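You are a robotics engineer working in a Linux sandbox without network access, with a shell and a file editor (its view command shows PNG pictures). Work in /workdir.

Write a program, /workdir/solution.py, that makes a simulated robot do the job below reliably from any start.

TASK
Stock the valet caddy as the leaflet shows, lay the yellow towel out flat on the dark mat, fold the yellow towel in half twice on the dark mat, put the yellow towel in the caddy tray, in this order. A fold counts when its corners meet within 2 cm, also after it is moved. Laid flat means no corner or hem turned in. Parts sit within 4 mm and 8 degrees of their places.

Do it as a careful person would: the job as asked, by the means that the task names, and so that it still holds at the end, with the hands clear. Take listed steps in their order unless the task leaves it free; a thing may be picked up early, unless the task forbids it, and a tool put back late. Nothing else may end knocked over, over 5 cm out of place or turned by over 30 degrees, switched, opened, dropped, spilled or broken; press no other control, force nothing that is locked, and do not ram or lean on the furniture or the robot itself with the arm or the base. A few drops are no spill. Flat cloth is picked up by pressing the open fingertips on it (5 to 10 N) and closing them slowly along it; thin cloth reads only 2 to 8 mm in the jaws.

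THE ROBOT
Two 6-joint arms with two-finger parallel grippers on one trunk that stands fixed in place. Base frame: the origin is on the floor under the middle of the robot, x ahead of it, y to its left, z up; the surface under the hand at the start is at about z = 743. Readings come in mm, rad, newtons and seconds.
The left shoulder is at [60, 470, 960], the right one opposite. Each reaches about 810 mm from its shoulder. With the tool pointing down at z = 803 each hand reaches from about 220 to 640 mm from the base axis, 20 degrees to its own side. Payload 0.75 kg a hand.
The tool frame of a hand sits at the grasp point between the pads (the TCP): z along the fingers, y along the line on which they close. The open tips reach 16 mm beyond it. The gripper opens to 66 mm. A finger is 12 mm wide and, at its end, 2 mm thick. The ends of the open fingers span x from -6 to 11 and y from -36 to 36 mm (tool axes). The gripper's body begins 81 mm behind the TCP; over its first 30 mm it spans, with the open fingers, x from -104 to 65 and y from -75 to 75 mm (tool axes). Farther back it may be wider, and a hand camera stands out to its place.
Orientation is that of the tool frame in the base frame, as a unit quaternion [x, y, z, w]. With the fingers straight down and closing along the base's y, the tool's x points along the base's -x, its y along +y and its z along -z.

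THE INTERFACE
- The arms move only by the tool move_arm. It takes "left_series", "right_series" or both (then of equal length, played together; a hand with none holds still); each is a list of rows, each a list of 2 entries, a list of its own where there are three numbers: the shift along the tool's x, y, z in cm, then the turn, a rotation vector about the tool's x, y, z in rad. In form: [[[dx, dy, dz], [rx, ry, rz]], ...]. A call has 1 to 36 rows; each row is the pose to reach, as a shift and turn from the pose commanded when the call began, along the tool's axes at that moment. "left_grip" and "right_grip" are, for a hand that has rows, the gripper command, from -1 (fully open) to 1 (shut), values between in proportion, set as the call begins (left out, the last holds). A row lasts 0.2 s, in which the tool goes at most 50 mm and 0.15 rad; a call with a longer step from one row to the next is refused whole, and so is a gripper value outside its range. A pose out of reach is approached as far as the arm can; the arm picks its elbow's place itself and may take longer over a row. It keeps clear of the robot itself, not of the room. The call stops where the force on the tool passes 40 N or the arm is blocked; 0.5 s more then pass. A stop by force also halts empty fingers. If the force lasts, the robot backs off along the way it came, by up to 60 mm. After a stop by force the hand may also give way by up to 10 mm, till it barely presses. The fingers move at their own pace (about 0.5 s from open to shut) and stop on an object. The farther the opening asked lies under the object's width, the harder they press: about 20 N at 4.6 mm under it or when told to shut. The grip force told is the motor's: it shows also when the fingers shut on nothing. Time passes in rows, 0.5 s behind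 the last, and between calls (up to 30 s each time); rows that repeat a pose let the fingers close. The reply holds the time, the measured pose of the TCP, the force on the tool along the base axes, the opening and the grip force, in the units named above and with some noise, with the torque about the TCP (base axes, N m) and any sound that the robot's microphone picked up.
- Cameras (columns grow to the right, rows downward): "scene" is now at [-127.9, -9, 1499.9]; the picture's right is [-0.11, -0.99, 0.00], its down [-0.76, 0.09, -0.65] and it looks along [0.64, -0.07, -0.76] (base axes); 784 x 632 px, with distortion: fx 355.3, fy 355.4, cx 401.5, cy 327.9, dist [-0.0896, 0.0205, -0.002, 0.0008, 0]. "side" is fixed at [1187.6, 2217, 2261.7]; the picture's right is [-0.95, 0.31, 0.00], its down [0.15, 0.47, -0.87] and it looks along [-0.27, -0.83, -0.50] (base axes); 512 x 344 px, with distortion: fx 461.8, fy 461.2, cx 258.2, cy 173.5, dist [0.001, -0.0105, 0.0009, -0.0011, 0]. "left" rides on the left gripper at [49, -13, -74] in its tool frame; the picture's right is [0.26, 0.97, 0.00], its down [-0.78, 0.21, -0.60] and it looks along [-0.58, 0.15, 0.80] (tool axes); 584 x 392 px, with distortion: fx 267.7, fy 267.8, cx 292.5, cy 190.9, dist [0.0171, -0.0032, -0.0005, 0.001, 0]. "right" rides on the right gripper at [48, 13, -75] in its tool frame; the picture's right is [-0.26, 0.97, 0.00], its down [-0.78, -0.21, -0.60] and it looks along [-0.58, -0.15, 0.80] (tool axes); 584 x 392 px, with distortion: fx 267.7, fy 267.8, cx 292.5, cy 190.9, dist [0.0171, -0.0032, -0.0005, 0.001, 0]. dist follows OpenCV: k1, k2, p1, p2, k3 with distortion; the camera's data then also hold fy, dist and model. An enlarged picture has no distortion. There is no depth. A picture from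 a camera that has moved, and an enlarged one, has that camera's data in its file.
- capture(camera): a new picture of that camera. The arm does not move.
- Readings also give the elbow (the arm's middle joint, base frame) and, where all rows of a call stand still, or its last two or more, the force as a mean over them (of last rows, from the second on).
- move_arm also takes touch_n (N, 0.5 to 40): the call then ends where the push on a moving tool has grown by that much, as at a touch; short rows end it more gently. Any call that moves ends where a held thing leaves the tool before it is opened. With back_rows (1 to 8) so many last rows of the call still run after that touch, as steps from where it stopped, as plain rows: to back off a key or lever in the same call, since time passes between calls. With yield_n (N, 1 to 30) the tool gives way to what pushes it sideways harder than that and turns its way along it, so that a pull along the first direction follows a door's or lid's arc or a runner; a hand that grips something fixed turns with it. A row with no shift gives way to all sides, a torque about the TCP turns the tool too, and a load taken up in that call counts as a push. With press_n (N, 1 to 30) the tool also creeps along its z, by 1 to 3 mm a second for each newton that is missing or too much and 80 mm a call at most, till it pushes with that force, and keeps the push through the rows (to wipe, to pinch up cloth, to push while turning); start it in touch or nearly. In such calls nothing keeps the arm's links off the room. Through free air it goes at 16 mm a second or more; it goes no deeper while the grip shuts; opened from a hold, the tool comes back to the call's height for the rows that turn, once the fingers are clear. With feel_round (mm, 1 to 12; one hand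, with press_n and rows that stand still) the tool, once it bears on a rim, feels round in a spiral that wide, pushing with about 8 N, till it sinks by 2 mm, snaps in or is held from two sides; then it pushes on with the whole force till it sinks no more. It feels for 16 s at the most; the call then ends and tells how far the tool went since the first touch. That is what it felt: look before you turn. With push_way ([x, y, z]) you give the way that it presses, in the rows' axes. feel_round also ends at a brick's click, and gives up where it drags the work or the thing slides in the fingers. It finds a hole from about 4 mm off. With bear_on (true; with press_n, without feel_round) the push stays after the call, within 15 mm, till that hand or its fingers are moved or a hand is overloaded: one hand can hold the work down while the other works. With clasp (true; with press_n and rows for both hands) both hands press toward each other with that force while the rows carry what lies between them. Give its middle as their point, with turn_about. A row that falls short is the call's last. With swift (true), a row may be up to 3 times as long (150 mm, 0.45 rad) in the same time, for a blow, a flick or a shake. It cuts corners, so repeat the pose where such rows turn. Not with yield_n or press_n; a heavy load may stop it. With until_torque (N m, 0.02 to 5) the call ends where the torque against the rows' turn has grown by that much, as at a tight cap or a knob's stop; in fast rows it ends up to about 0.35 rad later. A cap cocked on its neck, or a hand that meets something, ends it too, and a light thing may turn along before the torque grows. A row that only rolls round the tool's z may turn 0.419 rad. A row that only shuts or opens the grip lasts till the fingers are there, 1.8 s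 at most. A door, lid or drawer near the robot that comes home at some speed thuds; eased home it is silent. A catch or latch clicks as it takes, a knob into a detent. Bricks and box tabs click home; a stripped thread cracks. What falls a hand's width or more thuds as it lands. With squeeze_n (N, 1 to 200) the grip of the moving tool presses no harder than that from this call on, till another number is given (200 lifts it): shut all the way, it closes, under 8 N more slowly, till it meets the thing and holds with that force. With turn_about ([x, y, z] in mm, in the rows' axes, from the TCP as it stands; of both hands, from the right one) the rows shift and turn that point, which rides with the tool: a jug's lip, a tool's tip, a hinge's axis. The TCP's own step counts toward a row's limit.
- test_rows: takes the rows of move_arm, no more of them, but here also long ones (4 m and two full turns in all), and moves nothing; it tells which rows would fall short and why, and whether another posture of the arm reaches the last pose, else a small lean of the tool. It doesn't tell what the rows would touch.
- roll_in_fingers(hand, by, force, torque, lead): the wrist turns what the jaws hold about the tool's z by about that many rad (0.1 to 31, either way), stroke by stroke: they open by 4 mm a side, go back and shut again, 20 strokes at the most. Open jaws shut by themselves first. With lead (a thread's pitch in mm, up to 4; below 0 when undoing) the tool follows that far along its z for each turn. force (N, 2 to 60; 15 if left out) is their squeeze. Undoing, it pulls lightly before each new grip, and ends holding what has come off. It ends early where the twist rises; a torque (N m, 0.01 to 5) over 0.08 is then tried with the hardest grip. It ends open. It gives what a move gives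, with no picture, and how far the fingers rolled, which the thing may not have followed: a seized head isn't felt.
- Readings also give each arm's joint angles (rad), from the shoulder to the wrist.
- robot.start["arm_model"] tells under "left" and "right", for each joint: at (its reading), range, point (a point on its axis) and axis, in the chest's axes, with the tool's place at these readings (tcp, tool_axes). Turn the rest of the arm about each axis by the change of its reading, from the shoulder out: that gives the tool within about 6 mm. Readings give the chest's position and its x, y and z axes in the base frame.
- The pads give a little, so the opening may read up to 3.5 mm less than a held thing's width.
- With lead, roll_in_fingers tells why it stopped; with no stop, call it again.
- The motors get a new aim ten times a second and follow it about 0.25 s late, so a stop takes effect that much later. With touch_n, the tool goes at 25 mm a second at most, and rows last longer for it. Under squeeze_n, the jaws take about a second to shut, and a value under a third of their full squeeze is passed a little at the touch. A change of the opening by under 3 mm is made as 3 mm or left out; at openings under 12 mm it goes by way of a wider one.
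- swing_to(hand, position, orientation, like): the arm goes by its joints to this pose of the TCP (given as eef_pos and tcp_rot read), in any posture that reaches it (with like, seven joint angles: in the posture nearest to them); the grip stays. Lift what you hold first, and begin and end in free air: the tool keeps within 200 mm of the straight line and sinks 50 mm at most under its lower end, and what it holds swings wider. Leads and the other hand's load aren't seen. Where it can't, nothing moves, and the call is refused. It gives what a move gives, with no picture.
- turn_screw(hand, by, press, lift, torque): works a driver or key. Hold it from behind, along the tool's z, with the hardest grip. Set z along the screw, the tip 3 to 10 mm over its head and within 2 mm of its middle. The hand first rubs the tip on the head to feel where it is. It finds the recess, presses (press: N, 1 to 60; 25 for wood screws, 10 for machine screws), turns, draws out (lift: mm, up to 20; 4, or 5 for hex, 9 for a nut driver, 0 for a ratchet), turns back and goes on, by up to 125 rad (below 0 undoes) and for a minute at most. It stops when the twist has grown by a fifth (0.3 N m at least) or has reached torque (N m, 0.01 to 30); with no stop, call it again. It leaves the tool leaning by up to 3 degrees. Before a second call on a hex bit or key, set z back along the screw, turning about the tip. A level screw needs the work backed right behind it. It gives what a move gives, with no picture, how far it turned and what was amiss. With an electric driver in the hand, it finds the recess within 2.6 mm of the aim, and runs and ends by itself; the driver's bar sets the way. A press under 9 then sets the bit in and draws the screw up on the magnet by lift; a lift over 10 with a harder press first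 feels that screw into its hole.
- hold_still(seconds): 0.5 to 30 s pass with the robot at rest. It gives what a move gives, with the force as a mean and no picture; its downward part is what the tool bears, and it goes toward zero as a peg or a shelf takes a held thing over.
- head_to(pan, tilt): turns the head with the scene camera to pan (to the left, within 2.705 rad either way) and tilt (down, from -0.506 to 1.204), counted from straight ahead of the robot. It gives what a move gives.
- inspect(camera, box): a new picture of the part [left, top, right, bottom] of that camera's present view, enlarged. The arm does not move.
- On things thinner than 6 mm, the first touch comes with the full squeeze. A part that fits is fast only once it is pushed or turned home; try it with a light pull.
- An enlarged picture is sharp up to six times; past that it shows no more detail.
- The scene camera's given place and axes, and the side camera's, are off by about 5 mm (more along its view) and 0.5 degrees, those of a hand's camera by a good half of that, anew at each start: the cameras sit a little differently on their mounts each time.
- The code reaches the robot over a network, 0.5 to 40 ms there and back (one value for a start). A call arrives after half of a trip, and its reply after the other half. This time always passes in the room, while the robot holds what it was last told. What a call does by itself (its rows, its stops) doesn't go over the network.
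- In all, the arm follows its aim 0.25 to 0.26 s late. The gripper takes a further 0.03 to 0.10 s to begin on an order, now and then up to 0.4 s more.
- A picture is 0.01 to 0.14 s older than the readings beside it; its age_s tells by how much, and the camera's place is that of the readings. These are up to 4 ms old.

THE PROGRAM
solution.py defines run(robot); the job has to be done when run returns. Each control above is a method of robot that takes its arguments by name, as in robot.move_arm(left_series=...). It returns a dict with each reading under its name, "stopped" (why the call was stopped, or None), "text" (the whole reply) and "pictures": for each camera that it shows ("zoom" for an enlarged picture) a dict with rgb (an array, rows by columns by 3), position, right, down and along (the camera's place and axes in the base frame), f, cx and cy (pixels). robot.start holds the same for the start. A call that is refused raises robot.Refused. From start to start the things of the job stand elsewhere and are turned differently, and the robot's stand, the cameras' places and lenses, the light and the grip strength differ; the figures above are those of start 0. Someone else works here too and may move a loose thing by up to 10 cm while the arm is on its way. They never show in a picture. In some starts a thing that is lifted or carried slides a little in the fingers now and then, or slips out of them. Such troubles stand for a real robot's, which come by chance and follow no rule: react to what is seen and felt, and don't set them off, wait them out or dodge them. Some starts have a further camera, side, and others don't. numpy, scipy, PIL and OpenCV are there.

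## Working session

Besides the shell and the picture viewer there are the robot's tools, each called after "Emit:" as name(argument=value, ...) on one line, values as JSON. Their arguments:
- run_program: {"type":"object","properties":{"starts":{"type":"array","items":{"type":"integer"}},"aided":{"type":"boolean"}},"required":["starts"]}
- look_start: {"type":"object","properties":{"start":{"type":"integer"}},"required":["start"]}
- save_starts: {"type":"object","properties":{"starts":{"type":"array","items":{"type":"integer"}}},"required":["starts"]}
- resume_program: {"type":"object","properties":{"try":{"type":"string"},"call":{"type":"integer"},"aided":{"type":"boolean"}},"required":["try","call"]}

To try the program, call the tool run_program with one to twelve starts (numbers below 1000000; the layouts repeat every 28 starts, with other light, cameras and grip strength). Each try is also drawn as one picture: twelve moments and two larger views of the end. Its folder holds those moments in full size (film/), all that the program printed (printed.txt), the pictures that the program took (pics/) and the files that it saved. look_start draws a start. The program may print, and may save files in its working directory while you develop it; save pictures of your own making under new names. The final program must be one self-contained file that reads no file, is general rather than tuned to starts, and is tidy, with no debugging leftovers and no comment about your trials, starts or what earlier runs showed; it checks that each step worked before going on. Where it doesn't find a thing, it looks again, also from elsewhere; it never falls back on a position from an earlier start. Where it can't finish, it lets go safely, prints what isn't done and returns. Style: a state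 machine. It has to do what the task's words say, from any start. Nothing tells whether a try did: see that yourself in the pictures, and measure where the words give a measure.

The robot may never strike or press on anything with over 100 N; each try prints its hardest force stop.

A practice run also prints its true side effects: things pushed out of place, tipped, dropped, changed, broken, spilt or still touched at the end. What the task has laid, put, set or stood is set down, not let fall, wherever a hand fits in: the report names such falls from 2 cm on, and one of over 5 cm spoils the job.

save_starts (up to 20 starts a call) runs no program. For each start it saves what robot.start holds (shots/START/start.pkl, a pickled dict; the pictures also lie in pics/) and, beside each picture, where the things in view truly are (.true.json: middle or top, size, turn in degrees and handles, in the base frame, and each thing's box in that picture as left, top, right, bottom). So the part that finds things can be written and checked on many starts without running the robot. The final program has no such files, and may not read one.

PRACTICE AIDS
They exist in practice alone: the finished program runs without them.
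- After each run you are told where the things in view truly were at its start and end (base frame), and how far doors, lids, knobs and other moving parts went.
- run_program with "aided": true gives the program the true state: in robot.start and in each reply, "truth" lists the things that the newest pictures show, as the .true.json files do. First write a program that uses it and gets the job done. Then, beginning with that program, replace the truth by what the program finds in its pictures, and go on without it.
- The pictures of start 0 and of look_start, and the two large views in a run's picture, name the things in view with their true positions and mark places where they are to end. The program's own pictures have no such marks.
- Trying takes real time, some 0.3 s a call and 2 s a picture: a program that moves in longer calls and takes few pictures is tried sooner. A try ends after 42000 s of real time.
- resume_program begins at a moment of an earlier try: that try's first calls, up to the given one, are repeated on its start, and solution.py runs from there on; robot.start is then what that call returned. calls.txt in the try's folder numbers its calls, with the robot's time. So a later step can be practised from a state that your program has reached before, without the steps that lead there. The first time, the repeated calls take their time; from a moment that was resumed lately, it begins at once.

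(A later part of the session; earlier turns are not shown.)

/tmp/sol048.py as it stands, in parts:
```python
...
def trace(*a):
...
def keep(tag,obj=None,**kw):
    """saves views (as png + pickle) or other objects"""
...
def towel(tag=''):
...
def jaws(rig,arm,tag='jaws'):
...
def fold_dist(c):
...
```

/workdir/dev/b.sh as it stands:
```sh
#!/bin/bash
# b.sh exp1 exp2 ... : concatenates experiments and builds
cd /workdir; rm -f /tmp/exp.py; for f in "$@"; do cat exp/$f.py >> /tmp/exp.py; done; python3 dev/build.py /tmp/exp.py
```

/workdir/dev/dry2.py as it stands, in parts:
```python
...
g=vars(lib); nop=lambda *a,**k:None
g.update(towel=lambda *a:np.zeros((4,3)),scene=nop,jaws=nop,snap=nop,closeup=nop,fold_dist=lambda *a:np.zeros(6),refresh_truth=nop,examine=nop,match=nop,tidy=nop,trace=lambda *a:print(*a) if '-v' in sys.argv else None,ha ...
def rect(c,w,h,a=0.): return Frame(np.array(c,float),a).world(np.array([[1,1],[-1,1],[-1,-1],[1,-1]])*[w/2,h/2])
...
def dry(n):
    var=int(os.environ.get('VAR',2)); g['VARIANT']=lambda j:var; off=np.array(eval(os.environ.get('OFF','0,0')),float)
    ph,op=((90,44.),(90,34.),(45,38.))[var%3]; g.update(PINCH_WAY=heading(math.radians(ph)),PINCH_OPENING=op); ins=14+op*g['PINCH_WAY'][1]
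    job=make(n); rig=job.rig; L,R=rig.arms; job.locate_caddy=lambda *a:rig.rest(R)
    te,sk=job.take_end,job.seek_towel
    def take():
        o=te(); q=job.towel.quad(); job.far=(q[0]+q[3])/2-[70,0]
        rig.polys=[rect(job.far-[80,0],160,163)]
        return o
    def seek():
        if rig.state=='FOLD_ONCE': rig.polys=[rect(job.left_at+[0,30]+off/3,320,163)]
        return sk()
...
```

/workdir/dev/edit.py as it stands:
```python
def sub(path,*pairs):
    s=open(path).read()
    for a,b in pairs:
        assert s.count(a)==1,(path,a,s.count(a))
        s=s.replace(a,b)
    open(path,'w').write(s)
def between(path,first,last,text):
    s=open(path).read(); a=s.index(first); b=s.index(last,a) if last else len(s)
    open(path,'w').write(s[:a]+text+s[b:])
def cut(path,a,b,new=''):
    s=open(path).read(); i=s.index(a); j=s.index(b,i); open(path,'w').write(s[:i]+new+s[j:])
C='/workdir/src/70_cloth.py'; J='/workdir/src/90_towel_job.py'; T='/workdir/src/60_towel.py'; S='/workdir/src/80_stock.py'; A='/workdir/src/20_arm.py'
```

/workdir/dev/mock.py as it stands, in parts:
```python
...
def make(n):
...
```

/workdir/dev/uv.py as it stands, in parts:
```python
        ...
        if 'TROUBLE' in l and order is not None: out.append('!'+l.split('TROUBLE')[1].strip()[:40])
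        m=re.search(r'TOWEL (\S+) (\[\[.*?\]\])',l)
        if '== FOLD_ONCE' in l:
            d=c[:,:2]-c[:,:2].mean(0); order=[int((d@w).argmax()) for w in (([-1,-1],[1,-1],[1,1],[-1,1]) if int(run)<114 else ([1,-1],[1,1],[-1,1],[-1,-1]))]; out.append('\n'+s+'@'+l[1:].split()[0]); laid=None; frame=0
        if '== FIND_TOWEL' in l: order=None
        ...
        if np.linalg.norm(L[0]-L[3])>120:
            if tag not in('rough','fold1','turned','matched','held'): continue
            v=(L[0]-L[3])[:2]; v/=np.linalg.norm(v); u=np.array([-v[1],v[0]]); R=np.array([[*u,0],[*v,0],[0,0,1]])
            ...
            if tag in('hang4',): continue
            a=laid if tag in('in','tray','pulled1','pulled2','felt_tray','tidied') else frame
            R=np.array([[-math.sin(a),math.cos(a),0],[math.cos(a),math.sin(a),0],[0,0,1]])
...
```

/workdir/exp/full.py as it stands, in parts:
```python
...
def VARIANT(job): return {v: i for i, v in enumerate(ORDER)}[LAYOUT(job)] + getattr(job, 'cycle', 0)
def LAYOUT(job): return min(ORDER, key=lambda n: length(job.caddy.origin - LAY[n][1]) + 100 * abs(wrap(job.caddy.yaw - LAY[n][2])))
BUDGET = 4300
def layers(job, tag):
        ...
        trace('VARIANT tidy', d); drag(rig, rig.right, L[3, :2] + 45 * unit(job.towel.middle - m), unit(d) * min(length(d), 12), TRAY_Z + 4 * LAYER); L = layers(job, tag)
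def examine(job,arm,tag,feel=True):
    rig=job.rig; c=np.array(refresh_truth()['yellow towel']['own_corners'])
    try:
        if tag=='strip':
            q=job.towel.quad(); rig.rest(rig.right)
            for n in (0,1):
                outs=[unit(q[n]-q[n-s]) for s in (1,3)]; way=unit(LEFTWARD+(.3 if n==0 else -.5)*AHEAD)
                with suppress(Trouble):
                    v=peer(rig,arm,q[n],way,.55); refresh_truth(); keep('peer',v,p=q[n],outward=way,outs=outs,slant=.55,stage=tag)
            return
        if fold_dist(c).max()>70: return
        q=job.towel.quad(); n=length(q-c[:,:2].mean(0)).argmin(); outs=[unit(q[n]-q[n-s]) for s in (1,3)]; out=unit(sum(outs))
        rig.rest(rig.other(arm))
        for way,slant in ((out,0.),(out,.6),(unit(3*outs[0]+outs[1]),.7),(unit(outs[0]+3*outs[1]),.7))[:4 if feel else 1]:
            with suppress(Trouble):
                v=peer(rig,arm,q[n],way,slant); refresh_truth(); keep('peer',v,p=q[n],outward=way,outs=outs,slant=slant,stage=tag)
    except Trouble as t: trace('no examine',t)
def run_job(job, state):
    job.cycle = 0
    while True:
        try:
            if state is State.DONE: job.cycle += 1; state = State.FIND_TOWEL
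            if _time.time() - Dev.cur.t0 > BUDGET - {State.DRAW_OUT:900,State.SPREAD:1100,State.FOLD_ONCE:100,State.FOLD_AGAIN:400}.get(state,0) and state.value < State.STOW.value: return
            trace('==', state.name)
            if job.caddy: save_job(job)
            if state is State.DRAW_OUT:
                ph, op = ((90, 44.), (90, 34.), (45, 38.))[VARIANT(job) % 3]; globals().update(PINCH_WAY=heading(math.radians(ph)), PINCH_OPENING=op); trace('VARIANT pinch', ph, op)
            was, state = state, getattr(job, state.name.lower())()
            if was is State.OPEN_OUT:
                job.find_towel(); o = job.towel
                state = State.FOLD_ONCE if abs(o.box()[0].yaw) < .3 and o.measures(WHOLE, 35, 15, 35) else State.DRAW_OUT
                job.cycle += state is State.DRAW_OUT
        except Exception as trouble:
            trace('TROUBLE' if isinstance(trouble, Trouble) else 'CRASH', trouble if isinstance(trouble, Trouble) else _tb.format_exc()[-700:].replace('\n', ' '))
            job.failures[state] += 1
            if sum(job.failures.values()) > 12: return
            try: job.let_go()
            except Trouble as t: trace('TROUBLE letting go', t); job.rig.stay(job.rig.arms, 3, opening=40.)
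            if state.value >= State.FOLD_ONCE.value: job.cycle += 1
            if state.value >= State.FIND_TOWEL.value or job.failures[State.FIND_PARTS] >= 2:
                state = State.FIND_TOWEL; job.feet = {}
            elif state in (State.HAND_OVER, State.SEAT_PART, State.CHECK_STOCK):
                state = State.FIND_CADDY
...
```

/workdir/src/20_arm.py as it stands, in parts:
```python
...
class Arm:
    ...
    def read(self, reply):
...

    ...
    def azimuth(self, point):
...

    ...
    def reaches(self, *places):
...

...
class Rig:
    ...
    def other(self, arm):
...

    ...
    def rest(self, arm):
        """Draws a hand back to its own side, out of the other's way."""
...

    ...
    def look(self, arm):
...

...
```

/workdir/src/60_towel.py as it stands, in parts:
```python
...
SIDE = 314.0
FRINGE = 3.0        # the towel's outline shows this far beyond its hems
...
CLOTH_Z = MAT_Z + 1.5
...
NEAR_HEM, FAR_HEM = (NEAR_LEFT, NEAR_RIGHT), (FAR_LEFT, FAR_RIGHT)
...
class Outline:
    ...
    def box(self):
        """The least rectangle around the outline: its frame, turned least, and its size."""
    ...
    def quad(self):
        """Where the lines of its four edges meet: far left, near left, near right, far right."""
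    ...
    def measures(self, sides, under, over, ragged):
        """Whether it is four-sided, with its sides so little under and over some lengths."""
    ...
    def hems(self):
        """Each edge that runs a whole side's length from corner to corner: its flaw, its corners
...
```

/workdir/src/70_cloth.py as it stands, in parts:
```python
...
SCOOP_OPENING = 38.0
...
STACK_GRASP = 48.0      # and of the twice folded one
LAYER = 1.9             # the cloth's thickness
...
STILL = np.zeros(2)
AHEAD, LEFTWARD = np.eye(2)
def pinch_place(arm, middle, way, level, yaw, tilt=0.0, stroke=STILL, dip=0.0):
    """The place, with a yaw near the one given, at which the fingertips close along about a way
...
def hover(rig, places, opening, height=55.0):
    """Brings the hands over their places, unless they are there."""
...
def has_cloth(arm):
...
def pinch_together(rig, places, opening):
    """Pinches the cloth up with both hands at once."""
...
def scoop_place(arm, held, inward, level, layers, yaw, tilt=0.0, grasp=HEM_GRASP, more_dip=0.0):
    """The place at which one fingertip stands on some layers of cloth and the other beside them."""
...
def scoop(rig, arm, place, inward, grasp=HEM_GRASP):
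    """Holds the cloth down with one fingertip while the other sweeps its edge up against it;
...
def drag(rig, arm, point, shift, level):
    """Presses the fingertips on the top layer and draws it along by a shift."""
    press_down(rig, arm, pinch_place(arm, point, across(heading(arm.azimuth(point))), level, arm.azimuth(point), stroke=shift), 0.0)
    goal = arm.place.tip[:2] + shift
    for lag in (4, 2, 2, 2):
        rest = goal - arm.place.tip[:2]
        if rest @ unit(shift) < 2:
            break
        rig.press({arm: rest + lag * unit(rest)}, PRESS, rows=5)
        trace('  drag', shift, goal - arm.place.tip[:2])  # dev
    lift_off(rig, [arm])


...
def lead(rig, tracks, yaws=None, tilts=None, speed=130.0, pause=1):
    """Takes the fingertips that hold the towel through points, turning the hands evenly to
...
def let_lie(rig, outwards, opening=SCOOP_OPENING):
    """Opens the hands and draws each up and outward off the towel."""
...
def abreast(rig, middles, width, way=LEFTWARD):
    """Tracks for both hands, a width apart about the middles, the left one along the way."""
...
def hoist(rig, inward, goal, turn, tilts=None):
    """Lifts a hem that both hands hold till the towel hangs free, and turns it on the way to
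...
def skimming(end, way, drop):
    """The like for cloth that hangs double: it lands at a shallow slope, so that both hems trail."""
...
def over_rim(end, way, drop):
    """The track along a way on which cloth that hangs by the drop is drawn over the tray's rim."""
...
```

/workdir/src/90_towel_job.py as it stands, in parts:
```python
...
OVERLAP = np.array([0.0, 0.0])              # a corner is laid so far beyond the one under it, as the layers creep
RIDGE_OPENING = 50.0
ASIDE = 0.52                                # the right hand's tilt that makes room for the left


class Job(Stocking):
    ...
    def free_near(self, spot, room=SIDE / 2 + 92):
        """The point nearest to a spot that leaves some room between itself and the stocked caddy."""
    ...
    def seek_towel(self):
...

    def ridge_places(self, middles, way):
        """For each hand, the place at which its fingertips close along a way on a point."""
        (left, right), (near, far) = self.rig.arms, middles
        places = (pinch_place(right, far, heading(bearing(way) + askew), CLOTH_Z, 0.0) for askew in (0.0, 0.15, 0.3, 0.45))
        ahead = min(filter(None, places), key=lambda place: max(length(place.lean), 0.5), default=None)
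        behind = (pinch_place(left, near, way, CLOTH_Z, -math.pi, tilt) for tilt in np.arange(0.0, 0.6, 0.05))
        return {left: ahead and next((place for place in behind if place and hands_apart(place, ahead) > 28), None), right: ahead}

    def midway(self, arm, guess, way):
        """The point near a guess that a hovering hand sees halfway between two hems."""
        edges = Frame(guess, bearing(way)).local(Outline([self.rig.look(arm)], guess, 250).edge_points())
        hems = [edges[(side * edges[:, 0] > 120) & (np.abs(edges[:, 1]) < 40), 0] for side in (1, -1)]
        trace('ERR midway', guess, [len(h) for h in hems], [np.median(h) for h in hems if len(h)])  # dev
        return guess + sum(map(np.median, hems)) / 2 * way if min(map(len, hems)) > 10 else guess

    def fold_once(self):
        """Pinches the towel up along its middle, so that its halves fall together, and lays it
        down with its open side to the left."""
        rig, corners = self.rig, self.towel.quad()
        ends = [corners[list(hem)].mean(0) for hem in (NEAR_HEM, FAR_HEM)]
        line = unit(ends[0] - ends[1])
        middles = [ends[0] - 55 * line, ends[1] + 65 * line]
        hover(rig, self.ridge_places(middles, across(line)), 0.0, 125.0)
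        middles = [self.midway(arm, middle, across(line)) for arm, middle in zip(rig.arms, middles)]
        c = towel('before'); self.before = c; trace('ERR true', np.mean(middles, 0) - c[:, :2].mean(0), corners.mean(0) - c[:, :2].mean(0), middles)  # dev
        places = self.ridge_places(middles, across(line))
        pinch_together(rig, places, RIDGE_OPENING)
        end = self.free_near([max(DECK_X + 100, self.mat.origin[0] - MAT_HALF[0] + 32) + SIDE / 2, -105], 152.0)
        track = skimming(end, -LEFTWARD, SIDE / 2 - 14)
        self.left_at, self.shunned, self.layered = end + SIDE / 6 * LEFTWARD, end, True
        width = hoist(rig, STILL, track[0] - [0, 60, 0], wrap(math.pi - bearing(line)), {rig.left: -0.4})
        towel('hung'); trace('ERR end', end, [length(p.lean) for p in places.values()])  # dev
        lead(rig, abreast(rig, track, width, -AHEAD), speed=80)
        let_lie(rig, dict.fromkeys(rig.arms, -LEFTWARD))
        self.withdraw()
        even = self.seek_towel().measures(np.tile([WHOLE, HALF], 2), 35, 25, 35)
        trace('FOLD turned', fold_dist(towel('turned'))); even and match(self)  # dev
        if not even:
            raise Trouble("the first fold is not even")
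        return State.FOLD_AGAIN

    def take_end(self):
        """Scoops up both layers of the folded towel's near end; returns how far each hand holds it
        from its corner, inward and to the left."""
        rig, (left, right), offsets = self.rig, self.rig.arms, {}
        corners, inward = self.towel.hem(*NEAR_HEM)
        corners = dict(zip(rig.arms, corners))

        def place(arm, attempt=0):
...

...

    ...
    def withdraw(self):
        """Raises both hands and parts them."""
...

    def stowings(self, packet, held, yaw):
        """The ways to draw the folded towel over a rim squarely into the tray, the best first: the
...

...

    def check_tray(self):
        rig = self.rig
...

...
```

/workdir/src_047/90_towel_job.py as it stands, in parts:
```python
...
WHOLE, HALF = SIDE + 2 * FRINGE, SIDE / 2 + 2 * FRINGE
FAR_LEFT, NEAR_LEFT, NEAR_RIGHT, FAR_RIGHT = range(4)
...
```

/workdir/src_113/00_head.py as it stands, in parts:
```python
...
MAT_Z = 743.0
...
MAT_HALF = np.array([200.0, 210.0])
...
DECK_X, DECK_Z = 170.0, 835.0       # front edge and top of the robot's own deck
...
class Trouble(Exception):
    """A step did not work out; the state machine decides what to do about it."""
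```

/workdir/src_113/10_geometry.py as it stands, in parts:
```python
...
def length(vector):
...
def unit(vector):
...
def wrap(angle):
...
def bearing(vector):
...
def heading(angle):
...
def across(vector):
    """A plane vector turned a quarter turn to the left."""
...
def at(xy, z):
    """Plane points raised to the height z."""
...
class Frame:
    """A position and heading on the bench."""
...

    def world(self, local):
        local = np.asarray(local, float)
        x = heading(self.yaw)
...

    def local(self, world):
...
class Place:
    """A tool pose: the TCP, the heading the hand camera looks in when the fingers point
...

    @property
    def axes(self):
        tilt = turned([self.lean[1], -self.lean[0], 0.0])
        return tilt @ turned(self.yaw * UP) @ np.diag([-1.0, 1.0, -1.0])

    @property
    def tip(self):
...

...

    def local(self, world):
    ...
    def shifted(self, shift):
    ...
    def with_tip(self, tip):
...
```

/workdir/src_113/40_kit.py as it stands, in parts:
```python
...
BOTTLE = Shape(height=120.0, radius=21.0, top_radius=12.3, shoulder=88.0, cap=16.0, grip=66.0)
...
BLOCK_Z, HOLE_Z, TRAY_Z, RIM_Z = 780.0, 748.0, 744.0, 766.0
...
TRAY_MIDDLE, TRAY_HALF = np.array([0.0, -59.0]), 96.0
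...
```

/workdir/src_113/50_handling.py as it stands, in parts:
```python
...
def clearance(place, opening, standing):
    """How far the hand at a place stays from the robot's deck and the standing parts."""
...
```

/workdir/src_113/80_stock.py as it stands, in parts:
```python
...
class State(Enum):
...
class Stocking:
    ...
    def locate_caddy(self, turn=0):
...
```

```bash
cd /workdir; cp src/90_towel_job.py /workdir/dev/delta_job.py.txt; python3 - <<'E'
import sys; sys.path.insert(0,'dev')
from edit import *
cut(J,"    def ridge_places","    def midway",'''    def ridge_places(self, middles, way):
        """For each hand, the place at which its fingertips close along a way on a point."""
        return {arm: pinch_place(arm, middle, way, CLOTH_Z, -math.pi / 2) for arm, middle in zip(self.rig.arms, middles)}

''')
cut(J,"    def fold_once","    def take_end",'''    def fold_once(self):
        """Pinches the towel up along its middle, so that its halves fall together, and lays it
        down with its ends near and far and its open side to the left."""
        rig, corners = self.rig, self.towel.quad()
        sides = corners[:2].mean(0), corners[2:].mean(0)
        line = unit(sides[0] - sides[1])
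        middles = [side - arm.side * 55 * line for arm, side in zip(rig.arms, sides)]
        hover(rig, self.ridge_places(middles, across(line)), 0.0, 125.0)
        middles = [self.midway(arm, middle, across(line)) for arm, middle in zip(rig.arms, middles)]
        c = towel('before'); self.before = c; trace('ERR true', np.mean(middles, 0) - c[:, :2].mean(0), corners.mean(0) - c[:, :2].mean(0), middles)  # dev
        pinch_together(rig, self.ridge_places(middles, across(line)), RIDGE_OPENING)
        end = self.free_near([max(DECK_X + 100, self.mat.origin[0] - MAT_HALF[0] + 32) + SIDE / 2, -105], 152.0)
        track = skimming(end, -LEFTWARD, SIDE / 2 - 14)
        self.left_at, self.shunned, self.layered = end + SIDE / 6 * LEFTWARD, end, True
        width = hoist(rig, STILL, track[0] - [0, 60, 0], wrap(math.pi - bearing(line)), {rig.left: 0.25})
        towel('hung'); trace('ERR end', end, rig.left.place.tip, rig.right.place.tip); jaws(rig, rig.left); jaws(rig, rig.right)  # dev
        lead(rig, abreast(rig, track, width, -AHEAD), speed=80)
        towel('fold1')  # dev
        let_lie(rig, dict.fromkeys(rig.arms, -LEFTWARD))
        self.withdraw()
        even = self.seek_towel().measures(np.tile([WHOLE, HALF], 2), 35, 25, 35)
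        trace('FOLD turned', fold_dist(towel('turned'))); even and match(self)  # dev
        if not even:
            raise Trouble("the first fold is not even")
        return State.FOLD_AGAIN

''')
cut(J,"    def stowings","    def check_tray",'''    def stowings(self, packet, held, grip):
        """The ways to draw the folded towel over a rim squarely into the tray, the best first: the
        hand's last place and the way in which it goes there."""
        arm = self.rig.right
        for quarters in (3, 2, 1):
            laid = Frame(self.caddy.world(TRAY_MIDDLE), self.caddy.yaw + quarters * math.pi / 2)
            end, way = laid.world(packet.local(held) - [0, 4]), -across(heading(laid.yaw))
            yaw = arm.azimuth(end) + wrap(grip.yaw + laid.yaw - packet.yaw - arm.azimuth(end))
            last = Place(np.zeros(3), yaw, grip.tilt * heading(yaw)).with_tip(at(end, TRAY_Z + 14))
            if (arm.reaches(last, last.shifted(at(25 * way, 30.0))) and abs(yaw - arm.azimuth(end)) < 2.4
                    and min(clearance(place, SCOOP_OPENING, arm.obstacles) for place in (last, last.shifted(at(10 * way, 20.0)))) > 5):
                trace('LAID', laid.yaw - packet.yaw + self.towel.box()[0].yaw, quarters)  # dev
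                yield last, way

    def stow(self):
        """Takes the folded towel by its closed edge and draws it over the rim into the tray."""
        rig, arm = self.rig, self.rig.right
        rig.rest(rig.left)
        rehearse(self)  # dev
        self.locate_caddy()
        corners, inward = self.towel.hem(*STACK_HEM)
        packet = Frame(self.towel.quad().mean(0), bearing(inward) - math.pi / 2)
        held = np.mean(corners, 0) + (FRINGE + STACK_GRASP) * inward
        place = scoop_place(arm, held, inward, MAT_Z, 4, arm.azimuth(held), grasp=STACK_GRASP)
        last, way = next(self.stowings(packet, held, place) if place else iter(()), (None, None))
        if last is None:
            raise Trouble("the folded towel or the tray is out of reach")
        held = scoop(rig, arm, place, inward, STACK_GRASP)
        if not has_cloth(arm):
            raise Trouble("the fingers did not catch the folded towel")
        trace('FOLD held', fold_dist(towel('held3')), arm.width, place.tilt)  # dev
        drop, tilts = SIDE / 2 - STACK_GRASP, {arm: place.tilt}
        track = over_rim(last.tip[:2], way, drop)
        high = HOLE_Z + BOTTLE.height + drop + 45
        self.left_at, self.shunned = self.caddy.world(TRAY_MIDDLE), track[-1, :2]
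        lead(rig, {arm: [at(held + 20 * inward, MAT_Z + 0.5 * drop), at(held + 0.6 * drop * inward, MAT_Z + drop),
                         at(held + 0.6 * drop * inward, high)]}, tilts=tilts, speed=90)
        lead(rig, {arm: [at(track[0], high)]}, {arm: last.yaw}, tilts, speed=100)
        lead(rig, {arm: track[:1]}, tilts=tilts, pause=3)
        lead(rig, {arm: track[1:]}, tilts=tilts, speed=70)
        trace('FOLD in', fold_dist(towel('in'))); jaws(rig, arm)  # dev
        let_lie(rig, {arm: way})
        return State.CHECK_TRAY

''')
sub(J,("RIDGE_OPENING = 50.0\n","RIDGE_OPENING = 50.0\nSTACK_HEM = (FAR_RIGHT, NEAR_RIGHT)\n"))
sub('src/10_geometry.py',("""    def world(self, local):
        return self.point +""","""    @property
    def tilt(self):
        return float(self.lean @ heading(self.yaw))

    def world(self, local):
        return self.point +"""))
sub(C,("""        trace('  drag', shift, goal - arm.place.tip[:2])  # dev
""","""        trace('  drag', shift, goal - arm.place.tip[:2])  # dev
    towel('dragged'); keep('pressing', rig.look(arm), tip=arm.place.tip)  # dev
"""))
sub('dev/uv.py',("if int(run)<114","if True"),("'matched','held')","'matched','held','dragged','upset')"),("a=laid if tag in(","a=laid if laid is not None and tag in('dragged',"),
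 ("        m=re.search","        if 'VARIANT' in l: out.append('\\n   <'+l.split('VARIANT')[1].strip()+'>')\n        m=re.search"))
s=open('exp/full.py').read()
a=s.index('BUDGET = '); b=s.index('def examine')
s=s[:a]+'''BUDGET = 3500
def layers(job, tag):
    d = job.before[:, :2] - job.before[:, :2].mean(0)
    return towel(tag)[[int((d @ w).argmax()) for w in ([-1,-1],[1,-1],[1,1],[-1,1])]]
def match(job):
    rig = job.rig; L = layers(job, 'x'); style = VARIANT(job) // 3 % 2
    def pull(t, s, d, tag):
        p = L[t, :2] - [40 * s, 35]
        if style: d = d * [0, 1]; p = p - [0, 75 * (d[1] < 0)]
        arm = min(rig.arms, key=lambda a: length(p - a.shoulder[:2])); rig.rest(rig.other(arm))
        trace('VARIANT match', style, 'far' if s > 0 else 'near', 'uv', np.array([d[1], s * d[0]])); drag(rig, arm, p, d, MAT_Z + 2 * LAYER); return layers(job, tag)
    with suppress(Trouble):
        n = 0
        for _ in range(3):
            for b, t, s in ((0, 1, 1), (3, 2, -1)):
                d = (L[b] - L[t])[:2]
                if 5 < (abs(d[1]) if style else length(d)) < 40 and n < 5: L = pull(t, s, d + 3 * unit(d), 'matched'); n += 1
    job.seek_towel()
def rehearse(job):
    rig = job.rig; arm = rig.right; hems = [((FAR_LEFT, NEAR_LEFT), 36., 'left'), (FAR_HEM, 36., 'far'), (NEAR_HEM, 48., 'near')]
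    k = VARIANT(job) % 4
    hem, grasp, name = hems[k % 2]; trace('VARIANT rehearse', name)
    corners, inward = job.towel.hem(*hem); held = np.mean(corners, 0) + (FRINGE + grasp) * inward
    place = scoop_place(arm, held, inward, MAT_Z, 4, arm.azimuth(held), grasp=grasp)
    if place:
        held = scoop(rig, arm, place, inward, grasp); trace('FOLD held', fold_dist(towel('held3')), arm.width, place.tilt)
        if has_cloth(arm):
            drop, tilts = SIDE / 2 - grasp, {arm: place.tilt}
            lead(rig, {arm: [at(held + 20 * inward, MAT_Z + 0.5 * drop), at(held + 0.6 * drop * inward, MAT_Z + drop), at(held + 0.6 * drop * inward, MAT_Z + drop + 60)]}, tilts=tilts, speed=90)
            track = skimming(held + 10 * inward, -inward, drop); track[-1, 2] += 4
            lead(rig, {arm: track[:1]}, tilts=tilts, pause=3); towel('hang4')
            lead(rig, {arm: track[1:]}, tilts=tilts, speed=70); towel('down')
        let_lie(rig, {arm: -inward}); job.seek_towel(); trace('FRAME', job.towel.box()[0].yaw); towel('again'); rig.rest(rig.left)
    hem, grasp, name = hems[(1, 0, 2, 2)[k]]; globals().update(STACK_HEM=hem, STACK_GRASP=grasp); trace('VARIANT stow', name)
def tidy(job):
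    rig = job.rig; L = layers(job, 'x')
    for tag in ('pulled1', 'pulled2'):
        d = (L[:3].mean(0) - L[3])[:2]; m = L[:, :2].mean(0)
        if not 7 < length(d) < 45: return
        trace('VARIANT tidy', d); drag(rig, rig.right, L[3, :2] + 45 * unit(job.towel.middle - m), unit(d) * min(length(d), 15), TRAY_Z + 4 * LAYER); L = layers(job, tag)
'''+s[b:]
s=s.replace("State.DRAW_OUT:900","State.DRAW_OUT:600").replace("[:4 if feel else 1]","[:2]")
open('exp/full.py','w').write(s)
s=open('dev/dry2.py').read()
s=s.replace("tidy=nop,","tidy=nop,rehearse=nop,").replace("    job=make(n)","    g['STACK_HEM'],g['STACK_GRASP']=[((FAR_LEFT, NEAR_LEFT), 36.), (FAR_HEM, 36.), (NEAR_HEM, 48.)][var%3]\n    job=make(n)")
open('dev/dry2.py','w').write(s)
E
cd dev; (VAR=0 OFF=12,8 python3 dry2.py -f 0 1 3 4 6 9 10 13 16 19 22 24 25 5;  VAR=2 OFF=12,8 python3 dry2.py -f 0 1 3 4 6 9 ) > /tmp/a.txt & (cd /workdir/dev; VAR=1 OFF=5,5 python3 dry2.py -f 0 1 3 4 6 9 10 13 16 19 22 24 25 5; VAR=2 OFF=12,8 python3 dry2.py -f 10 13 16 19 22 24) > /tmp/b.txt; wait; cat /tmp/a.txt /tmp/b.txt | cut -c1-170
```

```text
0 [485.0, -110.0] 0 ok 5 [451. -69.] 1.1
1 [435.0, -60.0] 0 ok 5 [405. -50.] 0.83
     ('parts', 'STOW') (14, ('right', [433.0, -515.0, 804.0], 1.15, [0.27, 0.59]))
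     ('parts', 'CHECK_TRAY') (13, ('right', [433.0, -515.0, 836.0], 1.15, [0.27, 0.59]))
3 [385.0, -10.0] 0 ok 5 [405. -50.] 0.83
     ('parts', 'STOW') (14, ('right', [397.0, -420.0, 804.0], -1.23, [0.22, -0.61]))
     ('parts', 'CHECK_TRAY') (13, ('right', [397.0, -420.0, 836.0], -1.23, [0.22, -0.61]))
4 [435.0, -110.0] 0 ok 5 [405. -69.] 0.83
6 [435.0, 40.0] 0 ok 5 [405.  -1.] 0.83
     ('parts', 'STOW') (14, ('right', [476.0, -396.0, 804.0], -0.75, [0.47, -0.45]))
     ('parts', 'CHECK_TRAY') (13, ('right', [476.0, -396.0, 836.0], -0.75, [0.47, -0.45]))
9 [435.0, 40.0] 0 ok 5 [405.     3.11] 0.89
10 [435.0, -60.0] 0 ok 5 [405. -50.] 0.83
13 [435.0, -60.0] 0 STOW Trouble('the folded towel or the tray is out of reach') [('stow', 356)]
16 [435.0, 40.0] 0 ok 5 [405.  -1.] 0.83
19 [435.0, -10.0] 0 ok 5 [405. -50.] 0.83
     ('parts', 'STOW') (14, ('right', [385.0, -407.0, 804.0], 1.99, [-0.26, 0.59]))
     ('parts', 'CHECK_TRAY') (13, ('right', [385.0, -407.0, 836.0], 1.99, [-0.26, 0.59]))
22 [385.0, 40.0] 0 ok 5 [405.  -1.] 0.83
     ('parts', 'STOW') (14, ('right', [359.0, -382.0, 804.0], 2.13, [-0.34, 0.55]))
     ('parts', 'CHECK_TRAY') (13, ('right', [359.0, -382.0, 836.0], 2.13, [-0.34, 0.55]))
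24 [485.0, -110.0] 0 ok 5 [451. -69.] 1.1
25 [435.0, 40.0] 0 ok 5 [405.    21.87] 0.99
     ('parts', 'FOLD_AGAIN') (14, ('right', [502.0, -98.0, 847.0], 1.57, [-0.0, 0.52]))
5 [485.0, -160.0] 0 ok 5 [ 451. -119.] 1.1
0 [485.0, -110.0] 2 ok 5 [451. -69.] 1.1
1 [435.0, -60.0] 2 ok 5 [405. -50.] 0.83
     ('parts', 'STOW') (12, ('right', [447.0, -532.0, 786.0], 0.7, [0.0, 0.0]))
3 [385.0, -10.0] 2 ok 5 [405. -50.] 0.83
4 [435.0, -110.0] 2 ok 5 [405. -69.] 0.83
6 [435.0, 40.0] 2 ok 5 [405.  -1.] 0.83
9 [435.0, 40.0] 2 ok 5 [405.     3.11] 0.89
0 [485.0, -110.0] 1 ok 5 [451. -69.] 1.1
1 [435.0, -60.0] 1 ok 5 [405. -50.] 0.83
3 [385.0, -10.0] 1 ok 5 [405. -50.] 0.83
     ('parts', 'STOW') (8, ('right', [388.0, -419.0, 786.0], 1.17, [0.22, 0.51]))
     ('parts', 'CHECK_TRAY') (13, ('right', [396.0, -420.0, 836.0], 1.17, [0.22, 0.51]))
4 [435.0, -110.0] 1 STOW Trouble('the right hand does not reach [ 277. -709.  997.]') [('stow', 368), ('lead', 180), ('within_reach', 144)]
6 [435.0, 40.0] 1 ok 5 [405.  -1.] 0.83
     ('parts', 'STOW') (8, ('right', [467.0, -399.0, 786.0], 1.64, [-0.04, 0.55]))
     ('parts', 'CHECK_TRAY') (13, ('right', [474.0, -396.0, 836.0], 1.64, [-0.04, 0.55]))
9 [435.0, 40.0] 1 ok 5 [405.     3.11] 0.89
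     ('parts', 'STOW') (10, ('right', [477.0, -371.0, 795.0], 1.86, [-0.17, 0.57]))
     ('parts', 'CHECK_TRAY') (14, ('right', [480.0, -369.0, 836.0], 1.86, [-0.17, 0.57]))
10 [435.0, -60.0] 1 ok 5 [405. -50.] 0.83
13 [435.0, -60.0] 1 ok 5 [405. -50.] 0.83
16 [435.0, 40.0] 1 ok 5 [405.  -1.] 0.83
19 [435.0, -10.0] 1 ok 5 [405. -50.] 0.83
     ('parts', 'STOW') (8, ('right', [394.0, -407.0, 786.0], -1.91, [-0.18, -0.52]))
     ('parts', 'CHECK_TRAY') (13, ('right', [386.0, -406.0, 836.0], -1.91, [-0.18, -0.52]))
22 [385.0, 40.0] 1 ok 5 [405.  -1.] 0.83
     ('parts', 'STOW') (8, ('right', [368.0, -381.0, 786.0], -1.77, [-0.11, -0.54]))
     ('parts', 'CHECK_TRAY') (13, ('right', [360.0, -382.0, 836.0], -1.77, [-0.11, -0.54]))
24 [485.0, -110.0] 1 ok 5 [451. -69.] 1.1
25 [435.0, 40.0] 1 ok 5 [405.    21.87] 0.99
     ('parts', 'FOLD_AGAIN') (14, ('right', [499.0, -99.0, 847.0], 1.57, [0.0, 0.52]))
5 [485.0, -160.0] 1 ok 5 [ 451. -119.] 1.1
10 [435.0, -60.0] 2 ok 5 [405. -50.] 0.83
13 [435.0, -60.0] 2 ok 5 [405. -50.] 0.83
16 [435.0, 40.0] 2 ok 5 [405.  -1.] 0.83
19 [435.0, -10.0] 2 ok 5 [405. -50.] 0.83
     ('parts', 'STOW') (12, ('right', [406.0, -408.0, 786.0], 1.54, [-0.0, 0.0]))
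22 [385.0, 40.0] 2 ok 5 [405.  -1.] 0.83
     ('parts', 'STOW') (12, ('right', [380.0, -380.0, 786.0], 1.68, [-0.0, 0.0]))
24 [485.0, -110.0] 2 ok 5 [451. -69.] 1.1
```

```bash
cd /workdir; python3 - <<'E'
import sys; sys.path.insert(0,'dev')
from edit import *
sub('exp/full.py',("trace('VARIANT rehearse', name)\n","trace('VARIANT rehearse', name)\n    if name == 'left': rig.rest(arm); arm = rig.left\n"))
E
dev/b.sh full; rm -rf src_114; cp -r src src_114; cp exp/full.py src_114/full.txt; python3 -m pyflakes solution.py 2>/dev/null | head; python3 -c "
import ast;ast.parse(open('/workdir/solution.py').read())"; cd dev; VAR=0 OFF=12,8 python3 dry2.py 1 & cd /workdir/dev; VAR=2 OFF=-5,8 python3 dry2.py 16; wait
```

```text
16 [435.0, 40.0] 2 ok 10 [405.  -1.] 1.05
     ('parts', 'OPEN_OUT') (4, ('right', [262.0, -142.0, 751.0], -0.46, [-0.09, 0.04]))
1 [435.0, -60.0] 0 ok 10 [405. -50.] 1.15
     ('parts', 'STOW') (14, ('right', [433.0, -515.0, 804.0], 1.15, [0.27, 0.59]))
     ('parts', 'CHECK_TRAY') (13, ('right', [433.0, -515.0, 836.0], 1.15, [0.27, 0.59]))
```

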